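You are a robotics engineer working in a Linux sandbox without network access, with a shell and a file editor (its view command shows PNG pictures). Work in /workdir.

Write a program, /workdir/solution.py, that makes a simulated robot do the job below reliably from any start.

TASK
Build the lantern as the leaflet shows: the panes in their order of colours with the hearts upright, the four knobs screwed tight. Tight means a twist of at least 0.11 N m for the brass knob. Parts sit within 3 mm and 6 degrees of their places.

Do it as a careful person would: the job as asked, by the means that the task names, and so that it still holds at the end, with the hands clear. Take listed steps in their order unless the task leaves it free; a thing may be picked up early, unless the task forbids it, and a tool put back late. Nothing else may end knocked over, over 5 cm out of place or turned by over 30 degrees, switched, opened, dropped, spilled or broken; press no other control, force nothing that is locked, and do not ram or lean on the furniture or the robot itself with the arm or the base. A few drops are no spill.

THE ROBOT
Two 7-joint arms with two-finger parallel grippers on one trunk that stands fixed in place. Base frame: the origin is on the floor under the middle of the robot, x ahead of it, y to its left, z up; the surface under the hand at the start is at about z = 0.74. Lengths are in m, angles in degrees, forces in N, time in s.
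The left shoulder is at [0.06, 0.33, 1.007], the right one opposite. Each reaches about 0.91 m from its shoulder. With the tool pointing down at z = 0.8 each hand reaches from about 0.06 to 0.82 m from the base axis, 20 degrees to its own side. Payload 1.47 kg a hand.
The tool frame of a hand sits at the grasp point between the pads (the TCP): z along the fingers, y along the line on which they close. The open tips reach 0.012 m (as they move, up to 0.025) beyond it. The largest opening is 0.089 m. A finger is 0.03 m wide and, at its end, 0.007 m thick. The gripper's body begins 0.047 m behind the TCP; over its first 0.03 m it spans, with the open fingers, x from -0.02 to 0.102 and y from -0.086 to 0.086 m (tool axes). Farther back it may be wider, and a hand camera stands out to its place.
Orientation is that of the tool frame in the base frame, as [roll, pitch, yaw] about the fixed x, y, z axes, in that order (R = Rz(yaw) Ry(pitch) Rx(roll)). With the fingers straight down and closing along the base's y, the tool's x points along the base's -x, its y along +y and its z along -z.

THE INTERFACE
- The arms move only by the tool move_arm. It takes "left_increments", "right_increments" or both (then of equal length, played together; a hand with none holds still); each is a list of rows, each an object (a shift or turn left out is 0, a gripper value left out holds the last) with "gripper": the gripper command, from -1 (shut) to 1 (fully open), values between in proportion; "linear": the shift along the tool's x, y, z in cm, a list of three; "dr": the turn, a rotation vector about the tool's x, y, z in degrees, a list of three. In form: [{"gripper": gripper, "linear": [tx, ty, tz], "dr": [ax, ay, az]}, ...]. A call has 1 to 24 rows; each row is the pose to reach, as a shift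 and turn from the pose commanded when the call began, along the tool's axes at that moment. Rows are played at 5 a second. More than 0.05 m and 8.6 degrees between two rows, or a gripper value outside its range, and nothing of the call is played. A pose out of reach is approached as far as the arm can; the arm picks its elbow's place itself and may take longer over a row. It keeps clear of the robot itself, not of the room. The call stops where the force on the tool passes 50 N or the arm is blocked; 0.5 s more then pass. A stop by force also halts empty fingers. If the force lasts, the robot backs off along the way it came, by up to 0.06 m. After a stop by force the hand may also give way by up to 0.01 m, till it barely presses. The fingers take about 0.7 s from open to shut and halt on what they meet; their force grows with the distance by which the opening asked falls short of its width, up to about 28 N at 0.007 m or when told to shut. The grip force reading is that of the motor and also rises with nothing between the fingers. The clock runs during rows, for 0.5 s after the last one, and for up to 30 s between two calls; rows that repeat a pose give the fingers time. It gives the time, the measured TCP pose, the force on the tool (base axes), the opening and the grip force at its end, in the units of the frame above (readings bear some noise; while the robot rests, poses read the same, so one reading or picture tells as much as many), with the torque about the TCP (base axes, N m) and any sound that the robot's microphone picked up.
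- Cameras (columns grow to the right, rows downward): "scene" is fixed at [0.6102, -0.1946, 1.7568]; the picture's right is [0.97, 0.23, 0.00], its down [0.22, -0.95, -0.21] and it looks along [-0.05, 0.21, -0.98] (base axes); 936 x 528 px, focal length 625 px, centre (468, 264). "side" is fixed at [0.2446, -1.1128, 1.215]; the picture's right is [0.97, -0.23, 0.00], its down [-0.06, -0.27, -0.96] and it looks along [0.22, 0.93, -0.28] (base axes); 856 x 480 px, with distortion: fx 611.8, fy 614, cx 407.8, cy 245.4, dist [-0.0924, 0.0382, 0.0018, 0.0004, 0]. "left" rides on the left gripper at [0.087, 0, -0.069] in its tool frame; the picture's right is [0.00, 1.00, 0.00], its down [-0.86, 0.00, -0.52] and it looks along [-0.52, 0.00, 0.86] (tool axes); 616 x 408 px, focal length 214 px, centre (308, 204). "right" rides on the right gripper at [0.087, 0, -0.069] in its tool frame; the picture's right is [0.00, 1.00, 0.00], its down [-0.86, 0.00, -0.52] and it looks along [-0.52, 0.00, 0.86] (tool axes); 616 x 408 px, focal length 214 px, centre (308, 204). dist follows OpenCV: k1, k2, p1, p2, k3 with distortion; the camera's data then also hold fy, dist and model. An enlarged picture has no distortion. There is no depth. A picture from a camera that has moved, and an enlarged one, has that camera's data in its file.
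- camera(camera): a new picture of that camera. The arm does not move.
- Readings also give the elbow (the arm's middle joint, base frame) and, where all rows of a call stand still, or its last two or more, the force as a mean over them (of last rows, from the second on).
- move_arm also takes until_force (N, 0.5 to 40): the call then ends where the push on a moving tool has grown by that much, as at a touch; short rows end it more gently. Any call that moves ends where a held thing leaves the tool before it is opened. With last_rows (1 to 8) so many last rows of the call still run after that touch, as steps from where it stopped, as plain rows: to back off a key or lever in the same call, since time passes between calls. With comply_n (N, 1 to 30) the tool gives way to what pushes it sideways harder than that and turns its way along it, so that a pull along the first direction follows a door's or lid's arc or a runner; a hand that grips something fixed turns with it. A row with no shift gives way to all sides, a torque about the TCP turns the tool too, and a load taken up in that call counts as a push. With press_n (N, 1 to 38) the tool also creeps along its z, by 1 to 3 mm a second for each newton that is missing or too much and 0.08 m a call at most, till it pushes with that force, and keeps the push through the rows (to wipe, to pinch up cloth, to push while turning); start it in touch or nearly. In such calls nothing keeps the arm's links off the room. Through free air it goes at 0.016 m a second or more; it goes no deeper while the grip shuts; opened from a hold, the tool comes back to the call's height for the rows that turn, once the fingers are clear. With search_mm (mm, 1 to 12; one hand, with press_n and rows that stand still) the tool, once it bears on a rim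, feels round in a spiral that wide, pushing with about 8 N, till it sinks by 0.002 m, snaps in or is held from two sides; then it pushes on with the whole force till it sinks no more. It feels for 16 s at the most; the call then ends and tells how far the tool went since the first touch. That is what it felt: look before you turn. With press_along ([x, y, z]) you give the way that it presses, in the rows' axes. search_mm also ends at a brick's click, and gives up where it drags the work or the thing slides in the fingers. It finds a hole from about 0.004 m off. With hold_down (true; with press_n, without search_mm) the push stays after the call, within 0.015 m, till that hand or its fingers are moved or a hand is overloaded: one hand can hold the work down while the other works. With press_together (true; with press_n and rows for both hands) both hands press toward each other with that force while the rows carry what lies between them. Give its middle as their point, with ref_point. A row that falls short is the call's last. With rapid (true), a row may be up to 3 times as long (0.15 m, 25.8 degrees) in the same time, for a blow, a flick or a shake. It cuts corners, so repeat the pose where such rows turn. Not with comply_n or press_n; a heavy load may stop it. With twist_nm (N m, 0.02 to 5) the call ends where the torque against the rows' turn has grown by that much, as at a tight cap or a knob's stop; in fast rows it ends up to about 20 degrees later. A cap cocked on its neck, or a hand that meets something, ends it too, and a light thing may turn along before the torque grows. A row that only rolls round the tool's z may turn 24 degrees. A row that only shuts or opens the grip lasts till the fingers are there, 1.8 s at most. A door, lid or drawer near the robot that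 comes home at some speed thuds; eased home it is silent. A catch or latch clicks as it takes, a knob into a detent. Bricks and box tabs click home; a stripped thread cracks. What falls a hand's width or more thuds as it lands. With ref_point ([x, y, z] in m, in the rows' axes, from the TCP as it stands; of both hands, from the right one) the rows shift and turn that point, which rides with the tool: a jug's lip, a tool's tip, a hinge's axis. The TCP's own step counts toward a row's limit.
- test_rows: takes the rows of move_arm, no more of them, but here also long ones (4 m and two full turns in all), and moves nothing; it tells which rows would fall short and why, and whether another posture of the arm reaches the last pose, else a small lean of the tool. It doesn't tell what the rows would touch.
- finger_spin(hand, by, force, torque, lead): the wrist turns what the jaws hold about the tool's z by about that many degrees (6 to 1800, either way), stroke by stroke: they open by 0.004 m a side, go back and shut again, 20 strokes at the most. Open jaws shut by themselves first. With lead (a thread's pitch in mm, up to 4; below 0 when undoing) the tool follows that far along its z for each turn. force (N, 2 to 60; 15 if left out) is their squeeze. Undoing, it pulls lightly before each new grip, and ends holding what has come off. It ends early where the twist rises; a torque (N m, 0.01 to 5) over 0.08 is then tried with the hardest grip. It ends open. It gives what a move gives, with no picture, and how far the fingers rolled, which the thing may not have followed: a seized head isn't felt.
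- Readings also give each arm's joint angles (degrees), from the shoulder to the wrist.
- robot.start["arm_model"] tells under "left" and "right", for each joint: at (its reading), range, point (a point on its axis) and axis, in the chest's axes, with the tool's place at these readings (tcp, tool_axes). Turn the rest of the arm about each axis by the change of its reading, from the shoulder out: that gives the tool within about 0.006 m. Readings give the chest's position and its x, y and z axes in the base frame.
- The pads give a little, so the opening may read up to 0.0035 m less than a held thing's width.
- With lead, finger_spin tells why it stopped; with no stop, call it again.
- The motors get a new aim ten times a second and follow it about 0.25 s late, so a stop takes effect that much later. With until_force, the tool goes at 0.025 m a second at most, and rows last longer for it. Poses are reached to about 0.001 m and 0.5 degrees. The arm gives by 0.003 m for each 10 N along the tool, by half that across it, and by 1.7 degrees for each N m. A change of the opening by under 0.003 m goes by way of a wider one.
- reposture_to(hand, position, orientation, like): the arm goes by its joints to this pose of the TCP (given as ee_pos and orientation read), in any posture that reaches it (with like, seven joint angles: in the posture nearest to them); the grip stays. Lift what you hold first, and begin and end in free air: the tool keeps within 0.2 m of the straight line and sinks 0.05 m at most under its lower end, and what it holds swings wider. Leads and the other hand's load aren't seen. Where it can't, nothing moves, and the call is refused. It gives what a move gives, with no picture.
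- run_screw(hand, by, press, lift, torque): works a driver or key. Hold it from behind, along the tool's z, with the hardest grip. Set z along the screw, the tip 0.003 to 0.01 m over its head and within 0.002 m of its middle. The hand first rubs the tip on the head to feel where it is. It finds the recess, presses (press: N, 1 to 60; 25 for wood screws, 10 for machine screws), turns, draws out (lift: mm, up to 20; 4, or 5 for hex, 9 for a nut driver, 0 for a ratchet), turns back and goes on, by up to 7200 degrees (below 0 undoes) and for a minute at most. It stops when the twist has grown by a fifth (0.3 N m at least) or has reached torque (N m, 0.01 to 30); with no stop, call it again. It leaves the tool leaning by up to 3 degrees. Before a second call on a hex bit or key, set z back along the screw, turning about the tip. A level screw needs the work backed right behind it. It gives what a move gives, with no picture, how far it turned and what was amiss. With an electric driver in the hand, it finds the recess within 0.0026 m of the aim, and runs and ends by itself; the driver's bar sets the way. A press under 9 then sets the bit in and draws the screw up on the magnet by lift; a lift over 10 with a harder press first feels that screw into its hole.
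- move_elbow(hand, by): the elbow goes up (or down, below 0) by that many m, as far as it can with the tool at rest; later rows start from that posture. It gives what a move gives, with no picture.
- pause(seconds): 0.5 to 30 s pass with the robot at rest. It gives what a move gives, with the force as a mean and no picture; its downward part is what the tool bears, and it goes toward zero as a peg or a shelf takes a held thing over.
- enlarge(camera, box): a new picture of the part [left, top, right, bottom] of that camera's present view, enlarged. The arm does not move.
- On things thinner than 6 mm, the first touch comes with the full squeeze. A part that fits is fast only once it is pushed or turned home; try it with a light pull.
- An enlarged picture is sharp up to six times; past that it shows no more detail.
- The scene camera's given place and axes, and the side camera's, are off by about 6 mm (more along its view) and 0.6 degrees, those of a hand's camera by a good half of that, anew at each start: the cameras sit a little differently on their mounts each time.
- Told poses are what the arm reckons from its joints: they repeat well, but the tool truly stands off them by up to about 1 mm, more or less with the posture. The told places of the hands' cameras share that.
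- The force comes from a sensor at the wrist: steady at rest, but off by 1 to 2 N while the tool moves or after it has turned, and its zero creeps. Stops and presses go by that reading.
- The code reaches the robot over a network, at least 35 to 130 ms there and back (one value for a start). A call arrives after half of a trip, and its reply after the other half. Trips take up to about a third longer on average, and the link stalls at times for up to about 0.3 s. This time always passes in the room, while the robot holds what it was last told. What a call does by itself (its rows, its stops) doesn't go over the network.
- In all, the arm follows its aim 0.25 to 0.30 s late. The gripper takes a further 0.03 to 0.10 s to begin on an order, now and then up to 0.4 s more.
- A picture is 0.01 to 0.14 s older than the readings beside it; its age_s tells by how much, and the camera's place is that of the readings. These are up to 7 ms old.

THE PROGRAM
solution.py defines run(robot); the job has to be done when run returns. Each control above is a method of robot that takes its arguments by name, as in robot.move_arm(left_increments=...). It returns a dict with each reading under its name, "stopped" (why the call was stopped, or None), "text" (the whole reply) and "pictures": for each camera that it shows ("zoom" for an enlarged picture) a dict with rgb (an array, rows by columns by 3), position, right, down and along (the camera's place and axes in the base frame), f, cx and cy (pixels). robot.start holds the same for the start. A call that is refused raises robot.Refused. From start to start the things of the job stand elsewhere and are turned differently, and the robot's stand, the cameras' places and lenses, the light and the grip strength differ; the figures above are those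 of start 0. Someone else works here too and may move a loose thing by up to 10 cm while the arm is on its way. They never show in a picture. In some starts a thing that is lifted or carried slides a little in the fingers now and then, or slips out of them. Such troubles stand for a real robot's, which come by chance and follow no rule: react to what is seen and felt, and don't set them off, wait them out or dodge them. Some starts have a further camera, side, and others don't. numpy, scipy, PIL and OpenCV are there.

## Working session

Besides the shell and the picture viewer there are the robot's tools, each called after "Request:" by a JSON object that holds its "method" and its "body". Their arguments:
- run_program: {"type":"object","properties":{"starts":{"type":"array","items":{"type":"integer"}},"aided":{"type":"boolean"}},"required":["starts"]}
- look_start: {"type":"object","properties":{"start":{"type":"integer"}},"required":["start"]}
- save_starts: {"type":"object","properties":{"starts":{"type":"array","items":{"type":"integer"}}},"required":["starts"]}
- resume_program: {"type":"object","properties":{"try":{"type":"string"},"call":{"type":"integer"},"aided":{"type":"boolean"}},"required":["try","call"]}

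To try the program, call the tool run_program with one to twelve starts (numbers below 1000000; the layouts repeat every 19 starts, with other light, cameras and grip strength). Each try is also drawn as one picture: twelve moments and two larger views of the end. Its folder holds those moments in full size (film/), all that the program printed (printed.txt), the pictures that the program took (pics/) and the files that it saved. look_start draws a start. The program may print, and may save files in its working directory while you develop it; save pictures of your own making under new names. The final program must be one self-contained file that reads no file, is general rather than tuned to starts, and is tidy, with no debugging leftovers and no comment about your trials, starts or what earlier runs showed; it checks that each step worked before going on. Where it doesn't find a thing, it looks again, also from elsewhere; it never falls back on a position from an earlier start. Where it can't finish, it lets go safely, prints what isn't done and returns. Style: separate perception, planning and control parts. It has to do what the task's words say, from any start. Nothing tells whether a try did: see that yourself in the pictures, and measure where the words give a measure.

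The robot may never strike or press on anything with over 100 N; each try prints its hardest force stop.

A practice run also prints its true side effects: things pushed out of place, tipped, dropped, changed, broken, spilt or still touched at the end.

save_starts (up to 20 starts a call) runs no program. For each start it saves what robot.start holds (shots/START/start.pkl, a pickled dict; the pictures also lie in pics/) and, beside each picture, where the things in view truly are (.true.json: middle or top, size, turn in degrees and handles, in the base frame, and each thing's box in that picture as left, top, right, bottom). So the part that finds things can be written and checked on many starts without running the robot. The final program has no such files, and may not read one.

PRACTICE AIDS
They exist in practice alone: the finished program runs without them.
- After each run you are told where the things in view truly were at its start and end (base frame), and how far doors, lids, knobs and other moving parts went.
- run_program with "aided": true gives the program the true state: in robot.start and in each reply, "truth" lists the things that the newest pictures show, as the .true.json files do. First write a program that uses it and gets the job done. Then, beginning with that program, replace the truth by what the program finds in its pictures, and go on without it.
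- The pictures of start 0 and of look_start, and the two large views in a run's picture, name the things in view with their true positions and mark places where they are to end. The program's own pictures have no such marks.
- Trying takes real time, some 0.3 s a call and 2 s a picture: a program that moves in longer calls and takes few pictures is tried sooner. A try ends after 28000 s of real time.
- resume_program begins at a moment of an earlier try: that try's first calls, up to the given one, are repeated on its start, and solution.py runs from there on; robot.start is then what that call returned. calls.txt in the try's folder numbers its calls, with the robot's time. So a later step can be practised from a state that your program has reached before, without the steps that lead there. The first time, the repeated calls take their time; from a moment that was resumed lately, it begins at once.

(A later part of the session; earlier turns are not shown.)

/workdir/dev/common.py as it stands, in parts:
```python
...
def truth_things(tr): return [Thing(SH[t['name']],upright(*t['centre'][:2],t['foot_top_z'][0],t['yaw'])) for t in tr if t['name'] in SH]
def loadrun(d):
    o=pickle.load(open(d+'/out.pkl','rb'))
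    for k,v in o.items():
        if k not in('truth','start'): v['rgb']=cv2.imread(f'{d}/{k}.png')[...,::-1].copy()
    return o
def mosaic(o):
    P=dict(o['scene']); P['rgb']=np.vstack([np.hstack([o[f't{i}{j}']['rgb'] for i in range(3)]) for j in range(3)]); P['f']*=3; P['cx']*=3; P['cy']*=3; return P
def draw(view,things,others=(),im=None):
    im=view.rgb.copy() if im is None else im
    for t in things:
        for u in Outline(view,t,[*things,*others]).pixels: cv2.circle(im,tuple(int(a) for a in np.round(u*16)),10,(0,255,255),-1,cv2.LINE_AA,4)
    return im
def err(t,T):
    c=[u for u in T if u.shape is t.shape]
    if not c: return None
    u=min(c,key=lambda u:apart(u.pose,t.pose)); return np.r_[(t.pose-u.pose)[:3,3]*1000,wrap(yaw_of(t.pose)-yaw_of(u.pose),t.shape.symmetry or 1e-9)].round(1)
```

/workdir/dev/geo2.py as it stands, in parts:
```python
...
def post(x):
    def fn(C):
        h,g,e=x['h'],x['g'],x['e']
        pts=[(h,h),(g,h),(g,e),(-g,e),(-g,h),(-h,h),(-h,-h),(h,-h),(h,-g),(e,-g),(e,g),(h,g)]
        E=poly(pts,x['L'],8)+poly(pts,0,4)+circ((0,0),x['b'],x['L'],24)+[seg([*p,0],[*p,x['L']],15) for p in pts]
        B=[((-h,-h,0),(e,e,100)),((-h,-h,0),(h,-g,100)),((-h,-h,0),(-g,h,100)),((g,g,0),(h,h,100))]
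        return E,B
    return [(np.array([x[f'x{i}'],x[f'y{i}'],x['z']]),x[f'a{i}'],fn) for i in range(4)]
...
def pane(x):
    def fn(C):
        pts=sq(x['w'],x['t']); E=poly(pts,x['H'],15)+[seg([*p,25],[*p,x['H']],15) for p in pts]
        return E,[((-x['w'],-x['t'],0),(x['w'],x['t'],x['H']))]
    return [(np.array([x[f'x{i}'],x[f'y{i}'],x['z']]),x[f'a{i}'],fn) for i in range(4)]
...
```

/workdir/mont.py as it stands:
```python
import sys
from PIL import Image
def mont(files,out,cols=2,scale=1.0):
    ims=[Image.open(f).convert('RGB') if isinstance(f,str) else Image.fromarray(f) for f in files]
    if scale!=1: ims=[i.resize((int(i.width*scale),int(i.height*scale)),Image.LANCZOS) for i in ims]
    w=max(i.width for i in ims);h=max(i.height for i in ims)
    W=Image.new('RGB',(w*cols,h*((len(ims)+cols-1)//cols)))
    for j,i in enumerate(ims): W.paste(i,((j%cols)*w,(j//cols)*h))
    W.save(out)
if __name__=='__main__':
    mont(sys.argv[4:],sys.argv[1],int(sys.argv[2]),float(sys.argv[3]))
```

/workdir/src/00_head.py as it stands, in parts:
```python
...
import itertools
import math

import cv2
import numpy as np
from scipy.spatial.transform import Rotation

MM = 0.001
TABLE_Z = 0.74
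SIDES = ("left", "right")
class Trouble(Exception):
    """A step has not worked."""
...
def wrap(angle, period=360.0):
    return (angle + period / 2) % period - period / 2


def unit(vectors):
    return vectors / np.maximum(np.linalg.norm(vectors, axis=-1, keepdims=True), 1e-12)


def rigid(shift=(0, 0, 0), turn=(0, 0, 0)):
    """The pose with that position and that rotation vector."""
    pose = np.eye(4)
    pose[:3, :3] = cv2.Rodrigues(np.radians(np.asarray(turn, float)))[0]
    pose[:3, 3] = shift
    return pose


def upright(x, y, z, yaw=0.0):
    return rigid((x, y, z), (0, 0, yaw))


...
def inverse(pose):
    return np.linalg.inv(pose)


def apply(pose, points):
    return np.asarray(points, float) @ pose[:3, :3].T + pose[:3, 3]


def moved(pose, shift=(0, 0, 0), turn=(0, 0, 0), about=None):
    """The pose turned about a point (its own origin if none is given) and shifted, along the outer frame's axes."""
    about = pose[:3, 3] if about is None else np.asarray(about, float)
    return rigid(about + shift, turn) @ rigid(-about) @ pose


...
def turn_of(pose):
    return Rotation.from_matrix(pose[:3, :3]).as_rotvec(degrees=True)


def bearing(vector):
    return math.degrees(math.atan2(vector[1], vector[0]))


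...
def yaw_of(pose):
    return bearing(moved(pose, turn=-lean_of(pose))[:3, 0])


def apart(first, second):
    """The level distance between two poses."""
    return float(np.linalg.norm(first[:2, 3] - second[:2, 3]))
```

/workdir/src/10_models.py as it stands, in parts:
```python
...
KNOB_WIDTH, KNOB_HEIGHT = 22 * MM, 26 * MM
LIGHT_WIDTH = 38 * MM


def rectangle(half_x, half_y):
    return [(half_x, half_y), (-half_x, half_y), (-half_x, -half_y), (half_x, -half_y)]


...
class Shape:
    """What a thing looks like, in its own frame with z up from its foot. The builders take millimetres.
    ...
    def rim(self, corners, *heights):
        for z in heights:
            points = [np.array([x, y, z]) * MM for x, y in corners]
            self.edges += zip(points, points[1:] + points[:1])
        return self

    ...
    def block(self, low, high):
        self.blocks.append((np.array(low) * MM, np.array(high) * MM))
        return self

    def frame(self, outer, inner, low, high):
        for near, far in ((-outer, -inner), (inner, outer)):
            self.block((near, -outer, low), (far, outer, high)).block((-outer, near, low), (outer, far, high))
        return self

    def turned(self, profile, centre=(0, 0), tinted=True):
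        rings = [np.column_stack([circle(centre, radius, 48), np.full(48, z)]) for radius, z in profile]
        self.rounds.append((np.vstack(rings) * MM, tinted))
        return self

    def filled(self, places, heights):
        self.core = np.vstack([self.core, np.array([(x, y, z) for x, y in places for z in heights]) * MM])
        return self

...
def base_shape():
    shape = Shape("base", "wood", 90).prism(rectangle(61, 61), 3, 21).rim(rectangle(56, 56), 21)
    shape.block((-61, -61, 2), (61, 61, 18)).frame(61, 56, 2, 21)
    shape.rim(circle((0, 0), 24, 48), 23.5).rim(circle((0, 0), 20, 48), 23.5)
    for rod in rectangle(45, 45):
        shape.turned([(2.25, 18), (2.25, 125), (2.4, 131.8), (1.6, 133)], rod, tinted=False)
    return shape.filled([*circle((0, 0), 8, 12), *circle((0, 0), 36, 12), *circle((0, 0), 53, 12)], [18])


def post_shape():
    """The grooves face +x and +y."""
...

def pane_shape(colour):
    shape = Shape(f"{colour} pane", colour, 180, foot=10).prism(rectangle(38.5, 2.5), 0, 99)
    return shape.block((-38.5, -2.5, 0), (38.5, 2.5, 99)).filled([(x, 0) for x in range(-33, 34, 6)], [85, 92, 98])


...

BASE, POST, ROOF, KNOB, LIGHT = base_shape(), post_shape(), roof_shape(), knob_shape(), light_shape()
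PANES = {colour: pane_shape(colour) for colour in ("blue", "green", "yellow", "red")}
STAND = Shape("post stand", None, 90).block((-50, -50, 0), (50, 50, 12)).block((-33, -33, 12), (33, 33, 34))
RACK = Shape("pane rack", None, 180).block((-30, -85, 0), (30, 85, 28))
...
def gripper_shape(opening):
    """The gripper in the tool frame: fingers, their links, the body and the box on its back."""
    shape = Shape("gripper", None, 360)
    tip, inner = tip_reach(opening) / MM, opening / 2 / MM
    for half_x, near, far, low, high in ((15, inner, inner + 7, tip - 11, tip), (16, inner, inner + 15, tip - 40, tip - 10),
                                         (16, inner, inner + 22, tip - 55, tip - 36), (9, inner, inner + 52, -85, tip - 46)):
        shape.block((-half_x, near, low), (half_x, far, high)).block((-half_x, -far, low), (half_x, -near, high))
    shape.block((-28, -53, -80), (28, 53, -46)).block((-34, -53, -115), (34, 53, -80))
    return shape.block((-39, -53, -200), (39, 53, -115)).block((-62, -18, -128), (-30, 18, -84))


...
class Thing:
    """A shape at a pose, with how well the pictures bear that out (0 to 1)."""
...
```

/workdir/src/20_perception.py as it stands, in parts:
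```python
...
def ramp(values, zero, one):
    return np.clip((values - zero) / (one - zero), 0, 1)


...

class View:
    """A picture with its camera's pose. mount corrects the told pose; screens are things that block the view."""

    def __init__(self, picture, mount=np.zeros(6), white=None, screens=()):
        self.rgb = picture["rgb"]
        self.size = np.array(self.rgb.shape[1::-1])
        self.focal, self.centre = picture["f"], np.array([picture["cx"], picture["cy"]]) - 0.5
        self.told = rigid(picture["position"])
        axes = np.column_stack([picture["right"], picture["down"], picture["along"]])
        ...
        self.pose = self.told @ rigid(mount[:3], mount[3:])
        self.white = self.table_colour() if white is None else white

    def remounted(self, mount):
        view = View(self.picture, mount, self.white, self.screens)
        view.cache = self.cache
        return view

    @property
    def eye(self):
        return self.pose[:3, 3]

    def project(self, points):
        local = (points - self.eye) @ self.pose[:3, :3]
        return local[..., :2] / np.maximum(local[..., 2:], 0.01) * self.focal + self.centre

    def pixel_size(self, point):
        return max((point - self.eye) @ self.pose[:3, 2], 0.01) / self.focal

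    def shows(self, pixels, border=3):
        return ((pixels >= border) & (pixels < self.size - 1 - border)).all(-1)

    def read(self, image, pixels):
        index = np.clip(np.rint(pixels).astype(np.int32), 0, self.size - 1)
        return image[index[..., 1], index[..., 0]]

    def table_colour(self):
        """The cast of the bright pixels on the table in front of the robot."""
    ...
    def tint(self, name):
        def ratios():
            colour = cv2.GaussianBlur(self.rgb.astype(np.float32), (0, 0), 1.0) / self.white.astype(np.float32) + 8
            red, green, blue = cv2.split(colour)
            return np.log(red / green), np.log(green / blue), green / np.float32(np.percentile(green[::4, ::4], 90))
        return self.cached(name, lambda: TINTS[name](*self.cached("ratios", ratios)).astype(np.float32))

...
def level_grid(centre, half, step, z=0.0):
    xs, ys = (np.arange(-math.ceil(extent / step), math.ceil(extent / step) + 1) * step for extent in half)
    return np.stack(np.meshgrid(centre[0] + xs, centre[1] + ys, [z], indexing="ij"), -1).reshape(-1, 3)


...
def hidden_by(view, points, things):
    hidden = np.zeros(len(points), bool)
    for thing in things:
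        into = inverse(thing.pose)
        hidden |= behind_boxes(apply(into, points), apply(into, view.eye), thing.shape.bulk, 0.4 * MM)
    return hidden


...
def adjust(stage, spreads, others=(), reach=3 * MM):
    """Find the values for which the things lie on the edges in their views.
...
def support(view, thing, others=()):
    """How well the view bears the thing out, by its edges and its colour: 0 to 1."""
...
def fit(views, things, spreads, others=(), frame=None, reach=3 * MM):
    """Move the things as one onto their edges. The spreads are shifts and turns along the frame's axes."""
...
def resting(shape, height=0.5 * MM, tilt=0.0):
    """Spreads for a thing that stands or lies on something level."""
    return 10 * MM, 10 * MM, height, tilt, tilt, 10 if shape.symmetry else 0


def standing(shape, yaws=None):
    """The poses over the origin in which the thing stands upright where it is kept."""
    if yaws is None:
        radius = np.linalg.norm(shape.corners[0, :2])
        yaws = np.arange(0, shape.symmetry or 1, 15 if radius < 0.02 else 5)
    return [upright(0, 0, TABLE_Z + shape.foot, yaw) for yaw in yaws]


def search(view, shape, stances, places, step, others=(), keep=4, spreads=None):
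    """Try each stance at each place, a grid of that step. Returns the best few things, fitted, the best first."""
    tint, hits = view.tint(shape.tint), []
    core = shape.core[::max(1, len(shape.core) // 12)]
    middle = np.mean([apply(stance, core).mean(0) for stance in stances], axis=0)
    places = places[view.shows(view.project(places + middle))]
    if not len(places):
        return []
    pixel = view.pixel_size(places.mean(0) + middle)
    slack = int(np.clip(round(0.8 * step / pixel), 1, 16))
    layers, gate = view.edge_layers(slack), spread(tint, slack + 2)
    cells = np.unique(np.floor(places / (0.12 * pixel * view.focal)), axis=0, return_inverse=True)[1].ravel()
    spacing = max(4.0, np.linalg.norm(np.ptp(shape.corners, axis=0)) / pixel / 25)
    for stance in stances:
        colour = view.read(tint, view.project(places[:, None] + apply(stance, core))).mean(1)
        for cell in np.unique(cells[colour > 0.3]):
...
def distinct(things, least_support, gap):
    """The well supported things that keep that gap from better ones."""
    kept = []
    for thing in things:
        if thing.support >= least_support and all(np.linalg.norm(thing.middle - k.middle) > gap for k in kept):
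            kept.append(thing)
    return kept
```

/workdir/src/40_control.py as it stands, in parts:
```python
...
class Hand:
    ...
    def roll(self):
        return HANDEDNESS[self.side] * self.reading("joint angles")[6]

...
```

View /workdir/v/a.png

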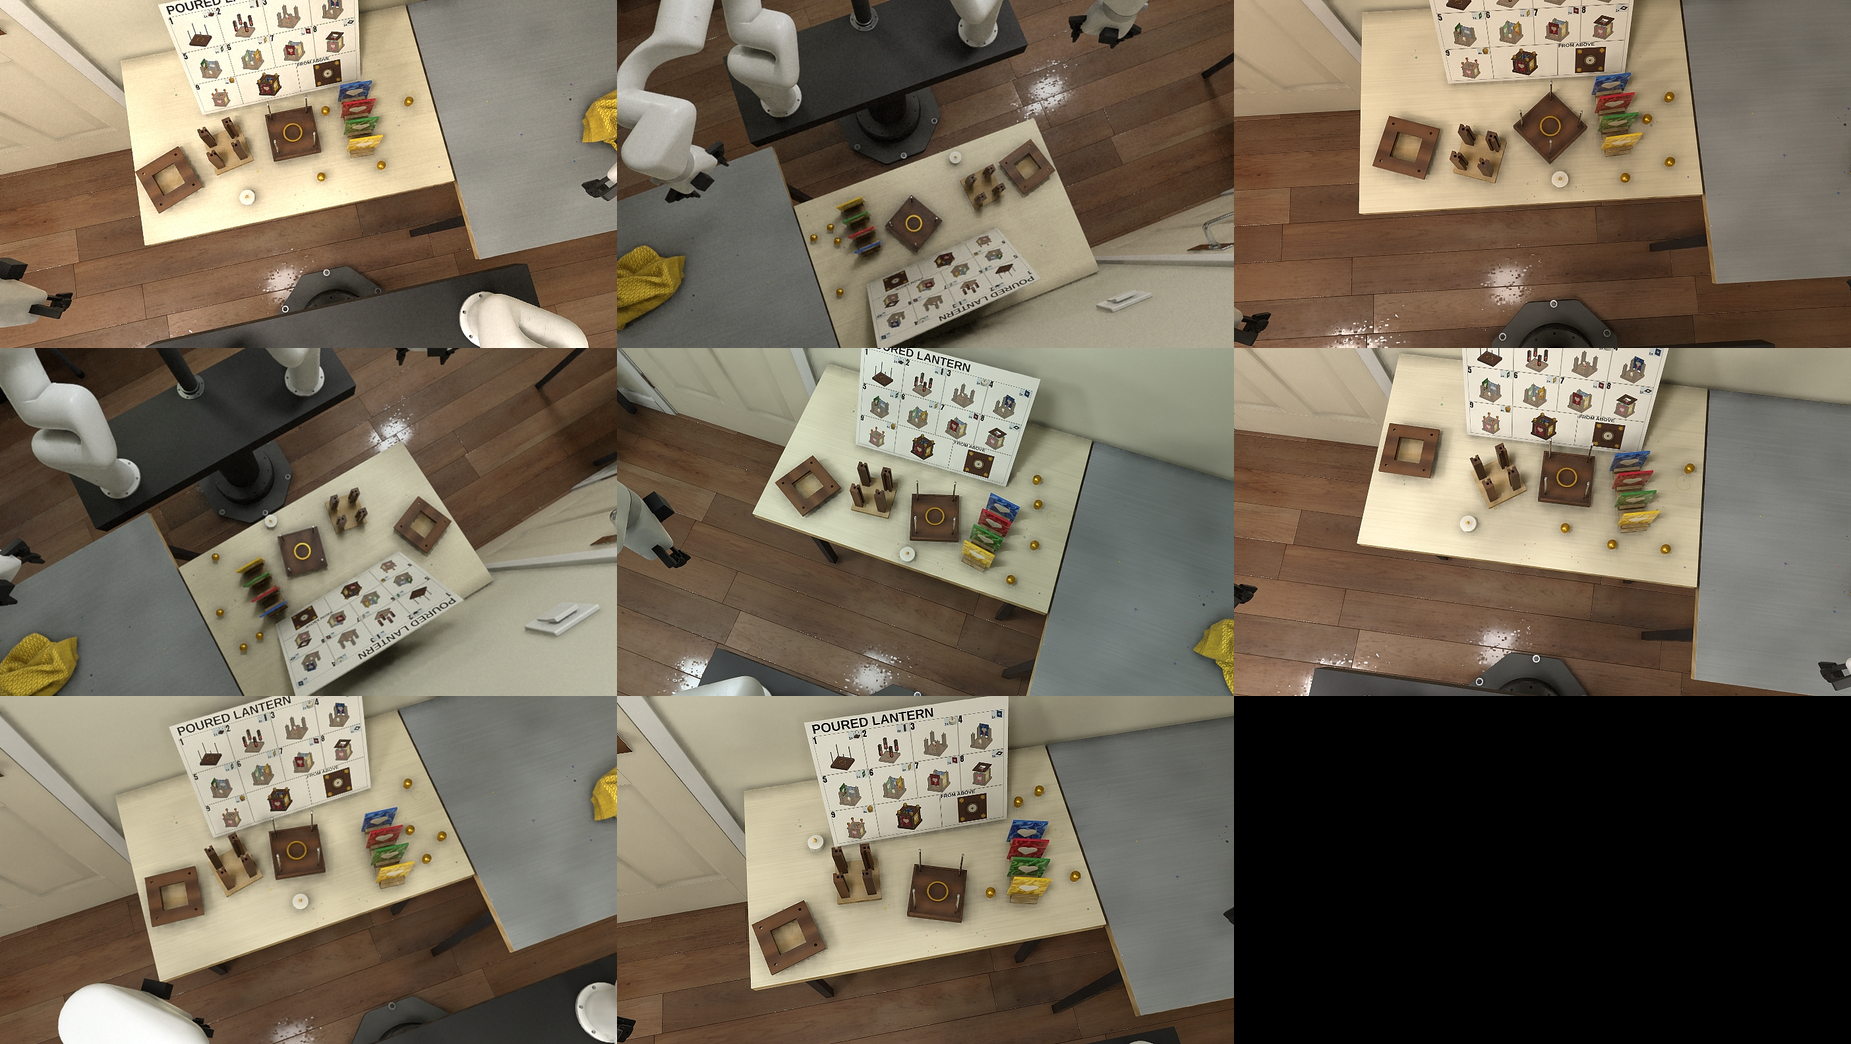

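```bash
cd /workdir && cat > /tmp/t.py <<'E'
exec(open('dev/common.py').read())
for d in sorted(glob.glob('runs/006_*')):
    o=loadrun(d); T=truth_things(o['truth']); V=View(mosaic(o)); print(d,V.white)
    places=level_grid((.63,.08),(.27,.5),.003)
    for sh,n in [(BASE,1),(ROOF,1),(POST,4),(KNOB,4),(LIGHT,1)]+[(p,1) for p in PANES.values()]:
        t=time.time(); r=search(V,sh,standing(sh,np.arange(0,90,15) if sh is POST else None),places,.003,keep=3*n); r=distinct(r,0,.02)
        print('  %-11s %.1fs'%(sh.name,time.time()-t),' '.join('%.2f%s'%(x.support,(lambda e:'' if e is None else str(e[[0,1,3]].round().astype(int)) if abs(e[:2]).max()<25 else 'X')(err(x,T))) for x in r[:n+2]))
E
timeout 550 python3 /tmp/t.py
```

```text
runs/006_start11 [1.13 1.   0.8 ]
  base        16.2s 0.86[ 4 -3  0]
  roof frame  8.0s 0.73[ 1 -8  1] 0.50X 0.41X
  post        2.0s 0.89[  3  -6 -88] 0.74[ 2 -6 92] 0.65[ 3 -6 91] 0.64[ 2 -6 97] 0.47X
  knob        0.3s 0.92[ 8 -3  0] 0.82[7 1 0] 0.74[ 6 -1  0] 0.71[7 0 0] 0.57X
  tea light   0.4s 0.77[ 5 -4  0] 0.56X 0.44X
  blue pane   1.7s 0.66[ 4 -1  1]
  green pane  1.7s 0.61[11 -5  1]
  yellow pane 1.9s 0.56[5 0 0]
  red pane    2.0s 0.66[10 -3  1]
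runs/006_start13 [1.03 1.   0.85]
  base        8.9s 0.81[-4 19  0] 0.36X
  roof frame  3.8s 0.95[-8 16  0] 0.35X 0.33X
  post        1.5s 0.69[-5 15 92] 0.63X 0.59X 0.53X 0.51X 0.38X
  knob        0.3s 0.98[ 0 22  0] 0.90[-2 25  0] 0.83X 0.80[-5 25  0] 0.58X 0.56X
  tea light   0.4s 0.68[-2 19  0] 0.65X
  blue pane   1.6s 0.90[-4 22  0]
  green pane  1.6s 0.66[-2 21  0]
  yellow pane 2.0s 0.72[-2 24  1]
  red pane    1.7s 0.65[-3 21  0]
runs/006_start18 [1.   1.   0.85]
  base        14.3s 0.98[-12  -4   0]
  roof frame  7.0s 0.99[-12  -3   0] 0.53X 0.47X
  post        1.9s 0.97[-12  -4   1] 0.94[-12  -3  90] 0.93[-11  -3  91] 0.83[ -12   -4 -179] 0.54X 0.40X
  knob        0.3s 0.98[-12  -6   0] 0.96[-12  -6   0] 0.94[-11  -6   0] 0.92[-11  -7   0] 0.63X 0.58X
  tea light   0.5s 0.84[-12  -4   0] 0.50X
  blue pane   2.8s 0.84[-11  -5   0]
  green pane  1.9s 0.83[-11  -5   0]
  yellow pane 2.2s 0.78[-11  -6   0]
  red pane    2.1s 0.83[-10  -5   0]
runs/006_start24 [1.07 1.   0.85]
  base        14.2s 0.96[12  4 -1]
  roof frame  6.7s 0.96[15  1  0] 0.52X 0.43X
  post        2.0s 0.93[12  4 -1] 0.78[14  2 84] 0.72[14  3 83] 0.63[  3  -4 166] 0.53X 0.45X
  knob        0.3s 0.92[12  7  0] 0.92[14  6  0] 0.77[11  9  0] 0.71[10  7  0] 0.70X 0.18X
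  tea light   0.3s 0.74[14  3  0] 0.52X 0.45X
  blue pane   1.8s 0.64[10  5  0]
  green pane  1.8s 0.67[10  6  0]
  yellow pane 1.9s 0.69[11  7  0]
  red pane    1.9s 0.67[11  6  0]
runs/006_start3 [1.1  1.   0.81]
  base        11.0s 0.98[-3 -7  0] 0.39X
  roof frame  5.8s 0.99[-4 -7  0] 0.55X
  post        2.6s 0.99[-3 -6  1] 0.93[ -4  -6 -89] 0.89[-4 -7 91] 0.88[-3 -6 91] 0.52X 0.50X
  knob        0.3s 0.95[-3 -7  0] 0.92[-3 -7  0] 0.92[-3 -8  0] 0.90[-2 -8  0] 0.53X 0.13X
  tea light   0.4s 0.87[-4 -7  0] 0.51X 0.47X
  blue pane   1.8s 0.70[-2 -6  0]
  green pane  1.8s 0.82[-2 -7  0]
  yellow pane 2.0s 0.75[-2 -7  0]
  red pane    1.9s 0.82[-2 -7  0]
runs/006_start31 [1.06 1.   0.82]
  base        9.9s 0.56[-12   0   1] 0.24X
  roof frame  5.3s 0.49[-18  -8   1] 0.38X
  post        1.5s 0.92[-16  -5  92] 0.88[-15  -4  -1] 0.86[-18  -6  92] 0.73[ -18   -4 -179] 0.52X 0.50[21  2 13]
  knob        0.3s 0.73[-7  6  0] 0.70[-10   6   0] 0.68X 0.67[-7  4  0] 0.66[-9  5  0] 0.12X
  tea light   0.4s 0.80[-11  -4   0] 0.46X 0.46X
  blue pane   1.8s 0.65[-11   6   1]
  green pane  1.8s 0.68[-8  5  1]
  yellow pane 1.8s 0.57[-7  4  0]
  red pane    1.8s 0.66[-9  6  0]
runs/006_start35 [1.06 1.   0.82]
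  base        10.8s 0.98[-6  0  0]
  roof frame  5.5s 1.00[-8  2  0] 0.61X 0.46X
  post        1.7s 0.97[-5  0  0] 0.94[-5  1 91] 0.92[ -5   1 -85] 0.85[-5  1 91]
  knob        0.3s 1.00[-4 -2  0] 1.00[-4 -2  0] 0.97[-4 -3  0] 0.97[-5 -2  0] 0.77X 0.68X
  tea light   0.4s 0.85[-6  2  0] 0.51X 0.50X
  blue pane   2.0s 0.79[-4 -2  1]
  green pane  2.0s 0.83[-4 -2  1]
  yellow pane 2.2s 0.78[-1 -6  1]
  red pane    2.1s 0.82[-4 -2  1]
runs/006_start8 [1.06 1.   0.84]
  base        11.0s 0.90[ -8 -12  -1]
  roof frame  5.6s 0.85[ -8 -15   0] 0.44X 0.36X
  post        1.5s 0.83[ -8 -13  89] 0.81[ -7 -13  93] 0.74X 0.60X 0.42X
  knob        0.3s 0.90[ -9 -10   0] 0.89[ -9 -11   0] 0.89[ -8 -10   0] 0.84[ -9 -11   0] 0.61X 0.53X
  tea light   0.3s 0.65[ -7 -13   0] 0.61X 0.55X
  blue pane   1.5s 0.64[-8 -9  0]
  green pane  1.6s 0.61[-8 -9 -1]
  yellow pane 1.8s 0.72[-6 -8  0]
  red pane    1.6s 0.61[-8 -9  0]
```

```bash
cd /workdir && cat > /tmp/t.py <<'E'
exec(open('dev/common.py').read())
from scipy.optimize import least_squares
o=loadrun('runs/006_start35'); T=truth_things(o['truth']); V0=View(mosaic(o))
sp=[.01,.01,.02,.7,.7,.7]
m=adjust(lambda v:([V0.remounted(v)],T),sp,reach=.012); print(m*[1e3,1e3,1e3,1,1,1]); m=m+adjust(lambda v:([V0.remounted(m+v)],T),sp,reach=.003); print(m*[1e3,1e3,1e3,1,1,1])
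V=V0.remounted(m); print([round(support(V,t,T),2) for t in T])
px=(np.array([[834,845],[1008,819],[1008,694],[805,723]])-[617,696])/.66*3
def corners(p):
    F=upright(p[0],p[1],.745,p[2]); s=np.array([np.cos(np.radians(p[3])),0,np.sin(np.radians(p[3]))])
    return F,s,apply(F,[[0,.21,0],[0,-.21,0],s*.297+[0,-.21,0],s*.297+[0,.21,0]])
r=least_squares(lambda p:(V.project(corners(p)[2])-px).ravel(),[.7,0,0,59]); print(r.x,r.fun)
F,s,_=corners(r.x)
u,v=np.meshgrid(np.arange(230,-230,-.5),np.arange(310,-20,-.5)); P=apply(F,(v[...,None]*s+u[...,None]*[0,1,0])*MM)
im=cv2.remap(V.rgb,V.project(P).astype(np.float32),None,cv2.INTER_CUBIC); cv2.imwrite('v/a.png',im[...,::-1])
E
python3 /tmp/t.py
```

```text
[-3.96 -0.12  9.25  0.24  0.13  0.2 ]
[-3.97 -0.1   9.29  0.24  0.14  0.2 ]
[0.99, 0.99, 0.97, 0.93, 0.91, 0.92, 0.62, 0.96, 0.88, 0.83, 0.99, 0.86, 0.9, 0.97, 0.97]
[ 0.69 -0.03 -0.34 59.15] [ 2.99  3.43 -5.   -1.31  2.05  1.09 -0.4  -2.74]
```

View /workdir/v/a.png

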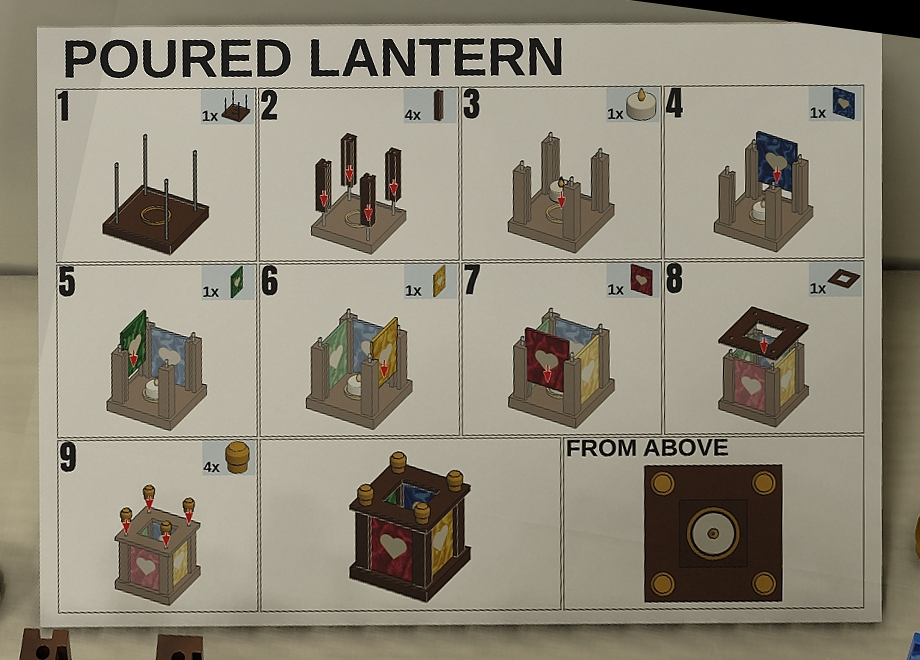

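```bash
cd /workdir && cat > /tmp/t.py <<'E'
exec(open('dev/common.py').read())
for d in ['runs/007_start10','runs/007_start13','runs/007_start17','runs/008_start17']:
    o=loadrun(d)
    for cam in SIDES:
        P=[p for p in o.values() if p['cam']==cam]; A=[];b=[];r=[]
        if len(P)<6: continue
        for p in P:
            V=View(p,white=np.ones(3)); A.append(np.hstack([p['tool'][:3,:3],np.eye(3)[:,:2]])); b.append(V.told[:3,3]-p['tool'][:3,3]); r.append(inverse(p['tool'])@V.told)
        x,*_=np.linalg.lstsq(np.vstack(A),np.concatenate(b),rcond=None); res=(np.vstack(A)@x-np.concatenate(b)).reshape(-1,3)
        print(d,cam,x*1000,'res',res.std(0)*1000,'rot sd',np.std([turn_of(q@inverse(r[0])) for q in r],0))
print(P[0]['position'],P[0]['right'],P[0].keys())
E
python3 /tmp/t.py
```

```text
runs/007_start10 left [102.75  -0.51 -70.26   2.8   15.29] res [0.08 0.15 0.12] rot sd [0.03 0.02 0.03]
runs/007_start10 right [ 86.81  -0.05 -69.17   0.21   0.59] res [0.2  0.06 0.19] rot sd [0.03 0.03 0.03]
runs/007_start13 left [ 86.68  -0.11 -70.37   0.56  -0.77] res [0.13 0.14 0.17] rot sd [0.04 0.04 0.03]
runs/007_start13 right [ 86.68   0.03 -69.13  -0.71  -0.09] res [0.18 0.16 0.15] rot sd [0.04 0.05 0.03]
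runs/007_start17 left [ 86.6    0.05 -70.29   0.55  -0.66] res [0.14 0.17 0.1 ] rot sd [0.03 0.04 0.02]
runs/007_start17 right [ 86.66  -0.08 -69.18  -0.68  -0.14] res [0.08 0.15 0.26] rot sd [0.03 0.03 0.02]
runs/008_start17 right [ 86.71  -0.03 -69.26  -0.68  -0.13] res [0.15 0.14 0.15] rot sd [0.04 0.06 0.03]
[ 0.47 -0.2   0.98] [-0.94  0.34 -0.  ] dict_keys(['position', 'right', 'down', 'along', 'f', 'cx', 'cy', 'age_s', 'cam', 'box', 'truth', 'tool', 'opening', 'rgb'])
```

```bash
cd /workdir && python3 - <<'E'
import re
p='src/10_models.py'; s=open(p).read()
s=s.replace('''    @property
    def bulk(self):''','''    @cached_property
    def bulk(self):''').replace('''    @property
    def corners(self):
        lows''','''    @cached_property
    def corners(self):
        lows''')
s=s.replace('''def pane_shape(colour):''','''def notches_shape():
    """Only the mouths of a post's grooves in its top, which tell how it is turned."""
    shape = post_shape()
    shape.edges = [(np.array([*first, 100]) * MM, np.array([*second, 100]) * MM)
                   for notch in ([(3, 10), (3, 6), (-3, 6), (-3, 10)], [(10, 3), (6, 3), (6, -3), (10, -3)])
                   for first, second in zip(notch, notch[1:])]
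    return shape


def pane_shape(colour):''')
s=s.replace('''BASE, POST, ROOF, KNOB, LIGHT =''','''def leaflet_shape():
    """The sheet with its ruled panels; x runs up the sheet from the middle of its lower edge."""
    shape = Shape("leaflet", "white", 360, foot=5).block((-2, -211, -60), (298, 211, 0))
    for low, high, right, left in ((-2, 298, -211, 211), (5, 266.5, -201.5, 201.5), (92, 179.5, -201.5, 201.5),
                                   (92, 266.5, -101, 101), (5, 92, -51.5, 101), (9, 78, -161, -92)):
        shape.rim([(low, right), (high, right), (high, left), (low, left)], 0)
    return shape.filled(list(itertools.product((20, 110, 195), (-190, -80, -10, 90, 190))), [0])


BASE, POST, ROOF, KNOB, LIGHT =''')
s=s.replace('''PANES = {''','''NOTCHES, LEAFLET = notches_shape(), leaflet_shape()
PANES = {''')
s=s.replace("LIGHT_WIDTH = 38 * MM\n","LIGHT_WIDTH = 37.5 * MM\nLEAFLET_SLOPE = 59\nPEG_OFFSET = 30 * MM\n")
s=s.replace("[(2.25, 18), (2.25, 125), (2.4, 131.8), (1.6, 133)]","[(2.2, 18), (2.2, 125), (2.4, 131.8), (1.6, 133)]")
s=s.replace("return shape.block((-39, -53, -200), (39, 53, -115)).block((-62, -18, -128), (-30, 18, -84))",
"shape.block((-39, -53, -170), (39, 53, -115)).block((-50, -53, -290), (50, 53, -170))\n    return shape.block((-62, -18, -128), (-30, 18, -84))").replace("the body and the box on its back","the body, the wrist and the box on its back")
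open(p,'w').write(s)
p='src/00_head.py'; s=open(p).read()
s=s.replace("import math\n","import math\nfrom collections import namedtuple\nfrom functools import cached_property\n").replace("from scipy.spatial","from scipy.optimize import least_squares\nfrom scipy.spatial")
open(p,'w').write(s)
p='src/20_perception.py'; s=open(p).read()
a=s.index('class View:'); b=s.index('    @property\n    def eye')
s=s[:a]+'''def told_pose(picture):
    pose = rigid(picture["position"])
    axes = np.column_stack([picture["right"], picture["down"], picture["along"]])
    pose[:3, :3] = Rotation.from_matrix(axes).as_matrix()
    return pose


class View:
    """A picture with its camera's pose. white is the table's colour in it; screens are things that block the view."""

    def __init__(self, picture, pose, white=None, screens=(), cache=None):
        self.picture, self.pose, self.screens = picture, pose, list(screens)
        self.rgb = picture["rgb"]
        self.size = np.array(self.rgb.shape[1::-1])
        self.focal, self.centre = picture["f"], np.array([picture["cx"], picture["cy"]]) - 0.5
        self.white = self.table_colour() if white is None else white
        self.cache = {} if cache is None else cache

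    def remounted(self, change):
        """The same picture, with the camera moved by that pose in its own frame."""
        return View(self.picture, self.pose @ change, self.white, self.screens, self.cache)

'''+s[b:]
s=s.replace('''    places = places[view.shows(view.project(places + middle))]
''','''    places = places[view.shows(view.project(places + middle))]
    places = places[~hidden_by(view, places + middle, others)]
''')
open(p,'w').write(s)
E
cat > src/25_finding.py <<'E'
# ======================================================================================================================
# Perception: finding the things
# ======================================================================================================================

WORK_AREA = (0.64, 0.08), (0.30, 0.54)
LIKELY, SURE = 0.45, 0.62


def table_outline(view):
    """The corners of the table top, from the pixels of its colour that hang together."""
    step = 4 * MM
    places = level_grid(*WORK_AREA, step, TABLE_Z)
    pixels = view.project(places)
    bare = (view.read(view.tint("table"), pixels) > 0.5) & view.shows(pixels)
    bare = bare.reshape(len(np.unique(places[:, 0])), -1).astype(np.uint8)
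    count, labels = cv2.connectedComponents(cv2.morphologyEx(bare, cv2.MORPH_OPEN, np.ones((4, 4), np.uint8)))
    areas = np.bincount(labels.ravel(), minlength=count) * step ** 2
    chosen = (labels.ravel() > 0) & (areas[labels.ravel()] > 0.004)
    if not chosen.any():
        raise Trouble("the table was not found")
    return cv2.convexHull(places[chosen, :2].astype(np.float32))[:, 0]


def depth_inside(outline, points):
    """How far the points lie inside a convex outline."""
    sides, offsets = unit(np.roll(outline, -1, 0) - outline), np.asarray(points)[..., None, :2] - outline
    return (sides[:, 0] * offsets[..., 1] - sides[:, 1] * offsets[..., 0]).min(-1)


def table_places(outline, step):
    places = level_grid(*WORK_AREA, step)
    return places[depth_inside(outline, places) > -10 * MM]


def places_near(pose, radius, step):
    return level_grid(pose[:2, 3], (radius, radius), step)


def turned_like(thing, pose):
    """The thing in that one of its like-looking turns which is nearest to the pose's."""
    off = bearing((thing.pose[:3, :3].T @ pose[:3, :3])[:, 0])
    turn = off - wrap(off, thing.shape.symmetry) if thing.shape.symmetry else off
    return Thing(thing.shape, thing.pose @ upright(0, 0, 0, turn), thing.support)


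def best_of(things, least_support):
    best = max(things, key=lambda thing: thing.support, default=None)
    return best if best is not None and best.support >= least_support else None


def find_base_roughly(view, places, step, depth_doubt):
    """The base as a camera sees it whose own place is still in doubt, and so at a free height."""
    spreads = resting(BASE, depth_doubt, 0.5)
    found = search(view, BASE, standing(BASE), places, step, keep=3, spreads=spreads)
    sight = lambda thing: unit(thing.middle - view.eye)
    tries = [Thing(BASE, moved(thing.pose, share * depth_doubt * sight(thing))) for thing in found[:2]
             for share in (-1.5, -0.7, 0, 0.7, 1.5)]
    return best_of([fit([view], [thing], spreads)[0] for thing in tries], LIKELY)


def calibrate(views, sightings, mount_spreads, base, base_spread):
    """The change of a camera's mount, and the base on the table, that agree with the base as sighted in each view."""
    spreads = np.array([*mount_spreads, base_spread, base_spread, 1000 * base_spread])
    base = upright(*base.pose[:2, 3], TABLE_Z, yaw_of(base.pose))
    targets = [view.project(turned_like(thing, base).corners) for view, thing in zip(views, sightings)]

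    def stage(values):
        thing = Thing(BASE, moved(base, (*values[6:8], 0), (0, 0, values[8])))
        return [view.remounted(rigid(values[:3], values[3:6])) for view in views], [thing]

    def misses(scaled):
        shifted, (thing,) = stage(scaled * spreads)
        return np.concatenate([scaled, *((view.project(thing.corners) - target).ravel()
                                         for view, target in zip(shifted, targets))])

    values = least_squares(misses, np.zeros(len(spreads))).x * spreads
    values = values + adjust(lambda more: stage(values + more), spreads, reach=1.5 * MM)
    shifted, (thing,) = stage(values)
    thing.support = min(support(view, thing) for view in shifted)
    return rigid(values[:3], values[3:6]), thing


def find_leaflet(view, outline):
    slope = rigid(turn=(0, -LEAFLET_SLOPE, 0))
    stances = [stance @ slope for stance in standing(LEAFLET, np.arange(-30, 31, 2))]
    return best_of(search(view, LEAFLET, stances, table_places(outline, 6 * MM), 6 * MM, keep=3,
                          spreads=resting(LEAFLET, 3 * MM, 1.0)), 0.3)


def find_standing(view, shape, places, step, others, count):
    """The likely places of the things of one shape that stand as they are kept, the likeliest first."""
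    stances = standing(shape, np.arange(0, 90, 15) if shape is POST else None)
    found = search(view, shape, stances, places, step, others, 2 + 3 * count, resting(shape, 1.5 * MM))
    if shape is POST:
        found = sorted((with_grooves([view], post, others) for post in distinct(found, 0.3, 8 * MM)),
                       key=lambda post: -post.support)
    return distinct(found, LIKELY, 20 * MM)


def with_grooves(views, post, others, spreads=resting(POST)):
    """The post, turned by quarter turns till its grooves are where the views show them."""
    def merit(thing):
        return sum(support(view, thing, others) + support(view, Thing(NOTCHES, thing.pose), others) for view in views)

    turns = [Thing(POST, post.pose @ upright(0, 0, 0, turn)) for turn in (0, 90, 180, 270)]
    return max((fit(views, [thing], spreads, others, reach=1.5 * MM)[0] for thing in turns), key=merit)


def stand_under(posts):
    """The stand whose four pegs best explain these posts."""
    def merit(pose):
        pegs = apply(pose, [(*peg, 0) for peg in rectangle(PEG_OFFSET, PEG_OFFSET)])
        misses = [np.linalg.norm(pegs[:, :2] - post.pose[:2, 3], axis=1).min() for post in posts]
        return sum(post.support * ramp(miss, 15 * MM, 0) for post, miss in zip(posts, misses))

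    options = []
    for first, second in itertools.permutations(posts, 2):
        slant = 0 if apart(first.pose, second.pose) < 2.4 * PEG_OFFSET else 45
        corner = upright(*first.pose[:2, 3], TABLE_Z, bearing((second.pose - first.pose)[:3, 3]) - slant)
        options.append(corner @ upright(PEG_OFFSET, PEG_OFFSET, 0))
    return Thing(STAND, max(options, key=merit)) if options else None


def rack_under(panes):
    middle = np.mean([pane.pose[:2, 3] for pane in panes], axis=0)
    return Thing(RACK, upright(*middle, TABLE_Z, yaw_of(panes[0].pose)))
E
sed -i 's/^def mosaic(o):/def V_(P,white=None,change=np.eye(4)): return View(P,told_pose(P)@change,white,[Thing(gripper_shape(P["opening"]),P["tool"])] if "tool" in P else [])\ndef mosaic(o):/' dev/common.py
cat > /tmp/t.py <<'E'
exec(open('dev/common.py').read())
ims=[]
for d in sorted(glob.glob('runs/006_*')):
    o=loadrun(d); T=truth_things(o['truth']); V=V_(mosaic(o)); t=time.time()
    b=find_base_roughly(V,table_places(table_outline(V),.005),.005,.015); tb=[x for x in T if x.shape is BASE][0]
    ch,b2=calibrate([V],[b],[.006,.006,.015,.6,.6,.6],tb,.0003); V=V.remounted(ch); ol=table_outline(V); t1=time.time()-t; lf=find_leaflet(V,ol)
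    print(d[-7:],'base %.2f %.2f'%(b.support,b2.support),ch[:3,3]*1000,turn_of(ch),'leaf %.2f'%lf.support,'%.1fs %.1fs'%(t1,time.time()-t-t1)); A=[lf,b2]; t=time.time(); line=''
    for sh,n in [(ROOF,1),(POST,4)]+[(p,1) for p in PANES.values()]+[(KNOB,4),(LIGHT,1)]:
        st=.005 if sh is ROOF else .003
        r=find_standing(V,sh,table_places(ol,st),st,A,n); A+=r[:n]
        line+=' | %s '%sh.name[:4]+' '.join('%.2f%s'%(x.support,(lambda e:'(%.0f)'%np.hypot(*e[:2])+('T' if abs(e[3])>20 else '') if abs(e[:2]).max()<15 else 'X')(err(x,T))) for x in r[:n+2])
    print(line,'%.1fs'%(time.time()-t))
    im=draw(V,A); cv2.polylines(im,[V.project(np.c_[ol,np.full(len(ol),.74)]).astype(np.int32)],True,(255,0,0),5); ims.append(im)
mont(ims,'v/a.png',3,.2)
E
timeout 550 python3 /tmp/t.py
```

```text
start11 base 0.97 0.97 [ -1.45   1.79 -14.04] [-0.19 -0.15  0.47] leaf 0.99 7.0s 4.5s
 | roof 0.97(1) 0.68X | post 0.99(0) 0.99(0) 0.97(0) 0.97(0) 0.58X 0.47X | blue 0.79(1) | gree 0.80(1) | yell 0.71(1) | red  0.68(6) | knob 0.97(1) 0.88(1) 0.87(1) 0.84(1) | tea  0.77(0) 14.5s
start13 base 0.88 0.87 [ -1.53   1.43 -13.33] [-0.54 -0.67 -0.04] leaf 0.82 5.7s 6.5s
 | roof 0.99(4) | post 0.82(3) 0.70X 0.70X 0.60X 0.60X 0.55X | blue 0.93(3) | gree 0.66(2) 0.46X | yell 0.78(2) | red  0.48(1) | knob 0.98(2) 0.94(3) 0.93(3) 0.92(3) | tea  0.69(1) 0.60X 0.46X 12.4s
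start18 base 0.99 0.99 [ 2.86 -1.   10.82] [ 0.53 -0.14  0.1 ] leaf 0.99 5.5s 6.4s
 | roof 0.99(1) 0.52X | post 1.00(1) 0.98(1) 0.97(1) 0.95(0) 0.56X | blue 0.83(0) | gree 0.82(0) | yell 0.58(3) | red  0.77(1) | knob 0.96(0) 0.95(1) 0.94(0) 0.91(1) | tea  0.83(0) 0.49X 12.1s
start24 base 0.99 0.99 [  6.69   8.95 -15.39] [-0.22 -0.15 -0.55] leaf 0.97 6.3s 5.1s
 | roof 0.99(1) 0.48X | post 0.99(0) 0.92(1) 0.89(1) 0.87(1) 0.53X 0.46X | blue 0.76(1) | gree 0.77(0) | yell 0.81(1) | red  0.72(1) | knob 0.97(1) 0.95(1) 0.81(1) 0.77(2) | tea  0.76(1) 13.9s
_start3 base 0.99 0.99 [1.29 1.09 2.41] [ 0.16 -0.47 -0.04] leaf 0.99 6.9s 6.7s
 | roof 0.99(1) 0.55X | post 0.98(1) 0.97(1) 0.96(0) 0.94(1) | blue 0.71(1) | gree 0.80(1) | yell 0.61(4) | red  0.63(3) | knob 0.94(1) 0.94(1) 0.93(2) 0.91(0) | tea  0.87(1) 14.6s
start31 base 0.98 0.97 [  1.68  -2.57 -24.55] [ 0.38 -0.37  0.88] leaf 0.99 4.6s 5.5s
 | roof 0.99(1) 0.52X | post 1.00(0) 1.00(1) 1.00(0) 0.95(1) 0.56X 0.45X | blue 0.80(0) | gree 0.71(1) | yell 0.66(1) | red  0.80(1) | knob 0.98(1) 0.97(0) 0.96(0) 0.94(0) | tea  0.91(0) 0.49X 0.45X 13.6s
start35 base 0.99 0.99 [-3.22  2.87  8.71] [0.4  0.1  0.36] leaf 0.99 6.8s 9.0s
 | roof 1.00(1) 0.48X 0.46X | post 0.99(1) 0.97(0) 0.93(0) 0.90(1) | blue 0.79(1) | gree 0.80(1) | yell 0.68(4) | red  0.96(1) | knob 1.00(2) 1.00(2) 0.97(1) 0.97(0) | tea  0.85(1) 16.8s
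_start8 base 0.96 0.96 [ -0.04  -5.93 -10.55] [-0.31  0.52 -0.49] leaf 0.72 5.3s 4.6s
 | roof 0.96(3) 0.65X | post 0.94(2) 0.90(3) 0.71X 0.51X | blue 0.53(11) | gree 0.65(0) | yell 0.81(1) | red  0.66(1) 0.47X | knob 0.96(1) 0.94(2) 0.91(1) 0.89(2) | tea  0.67(2) 12.0s
```

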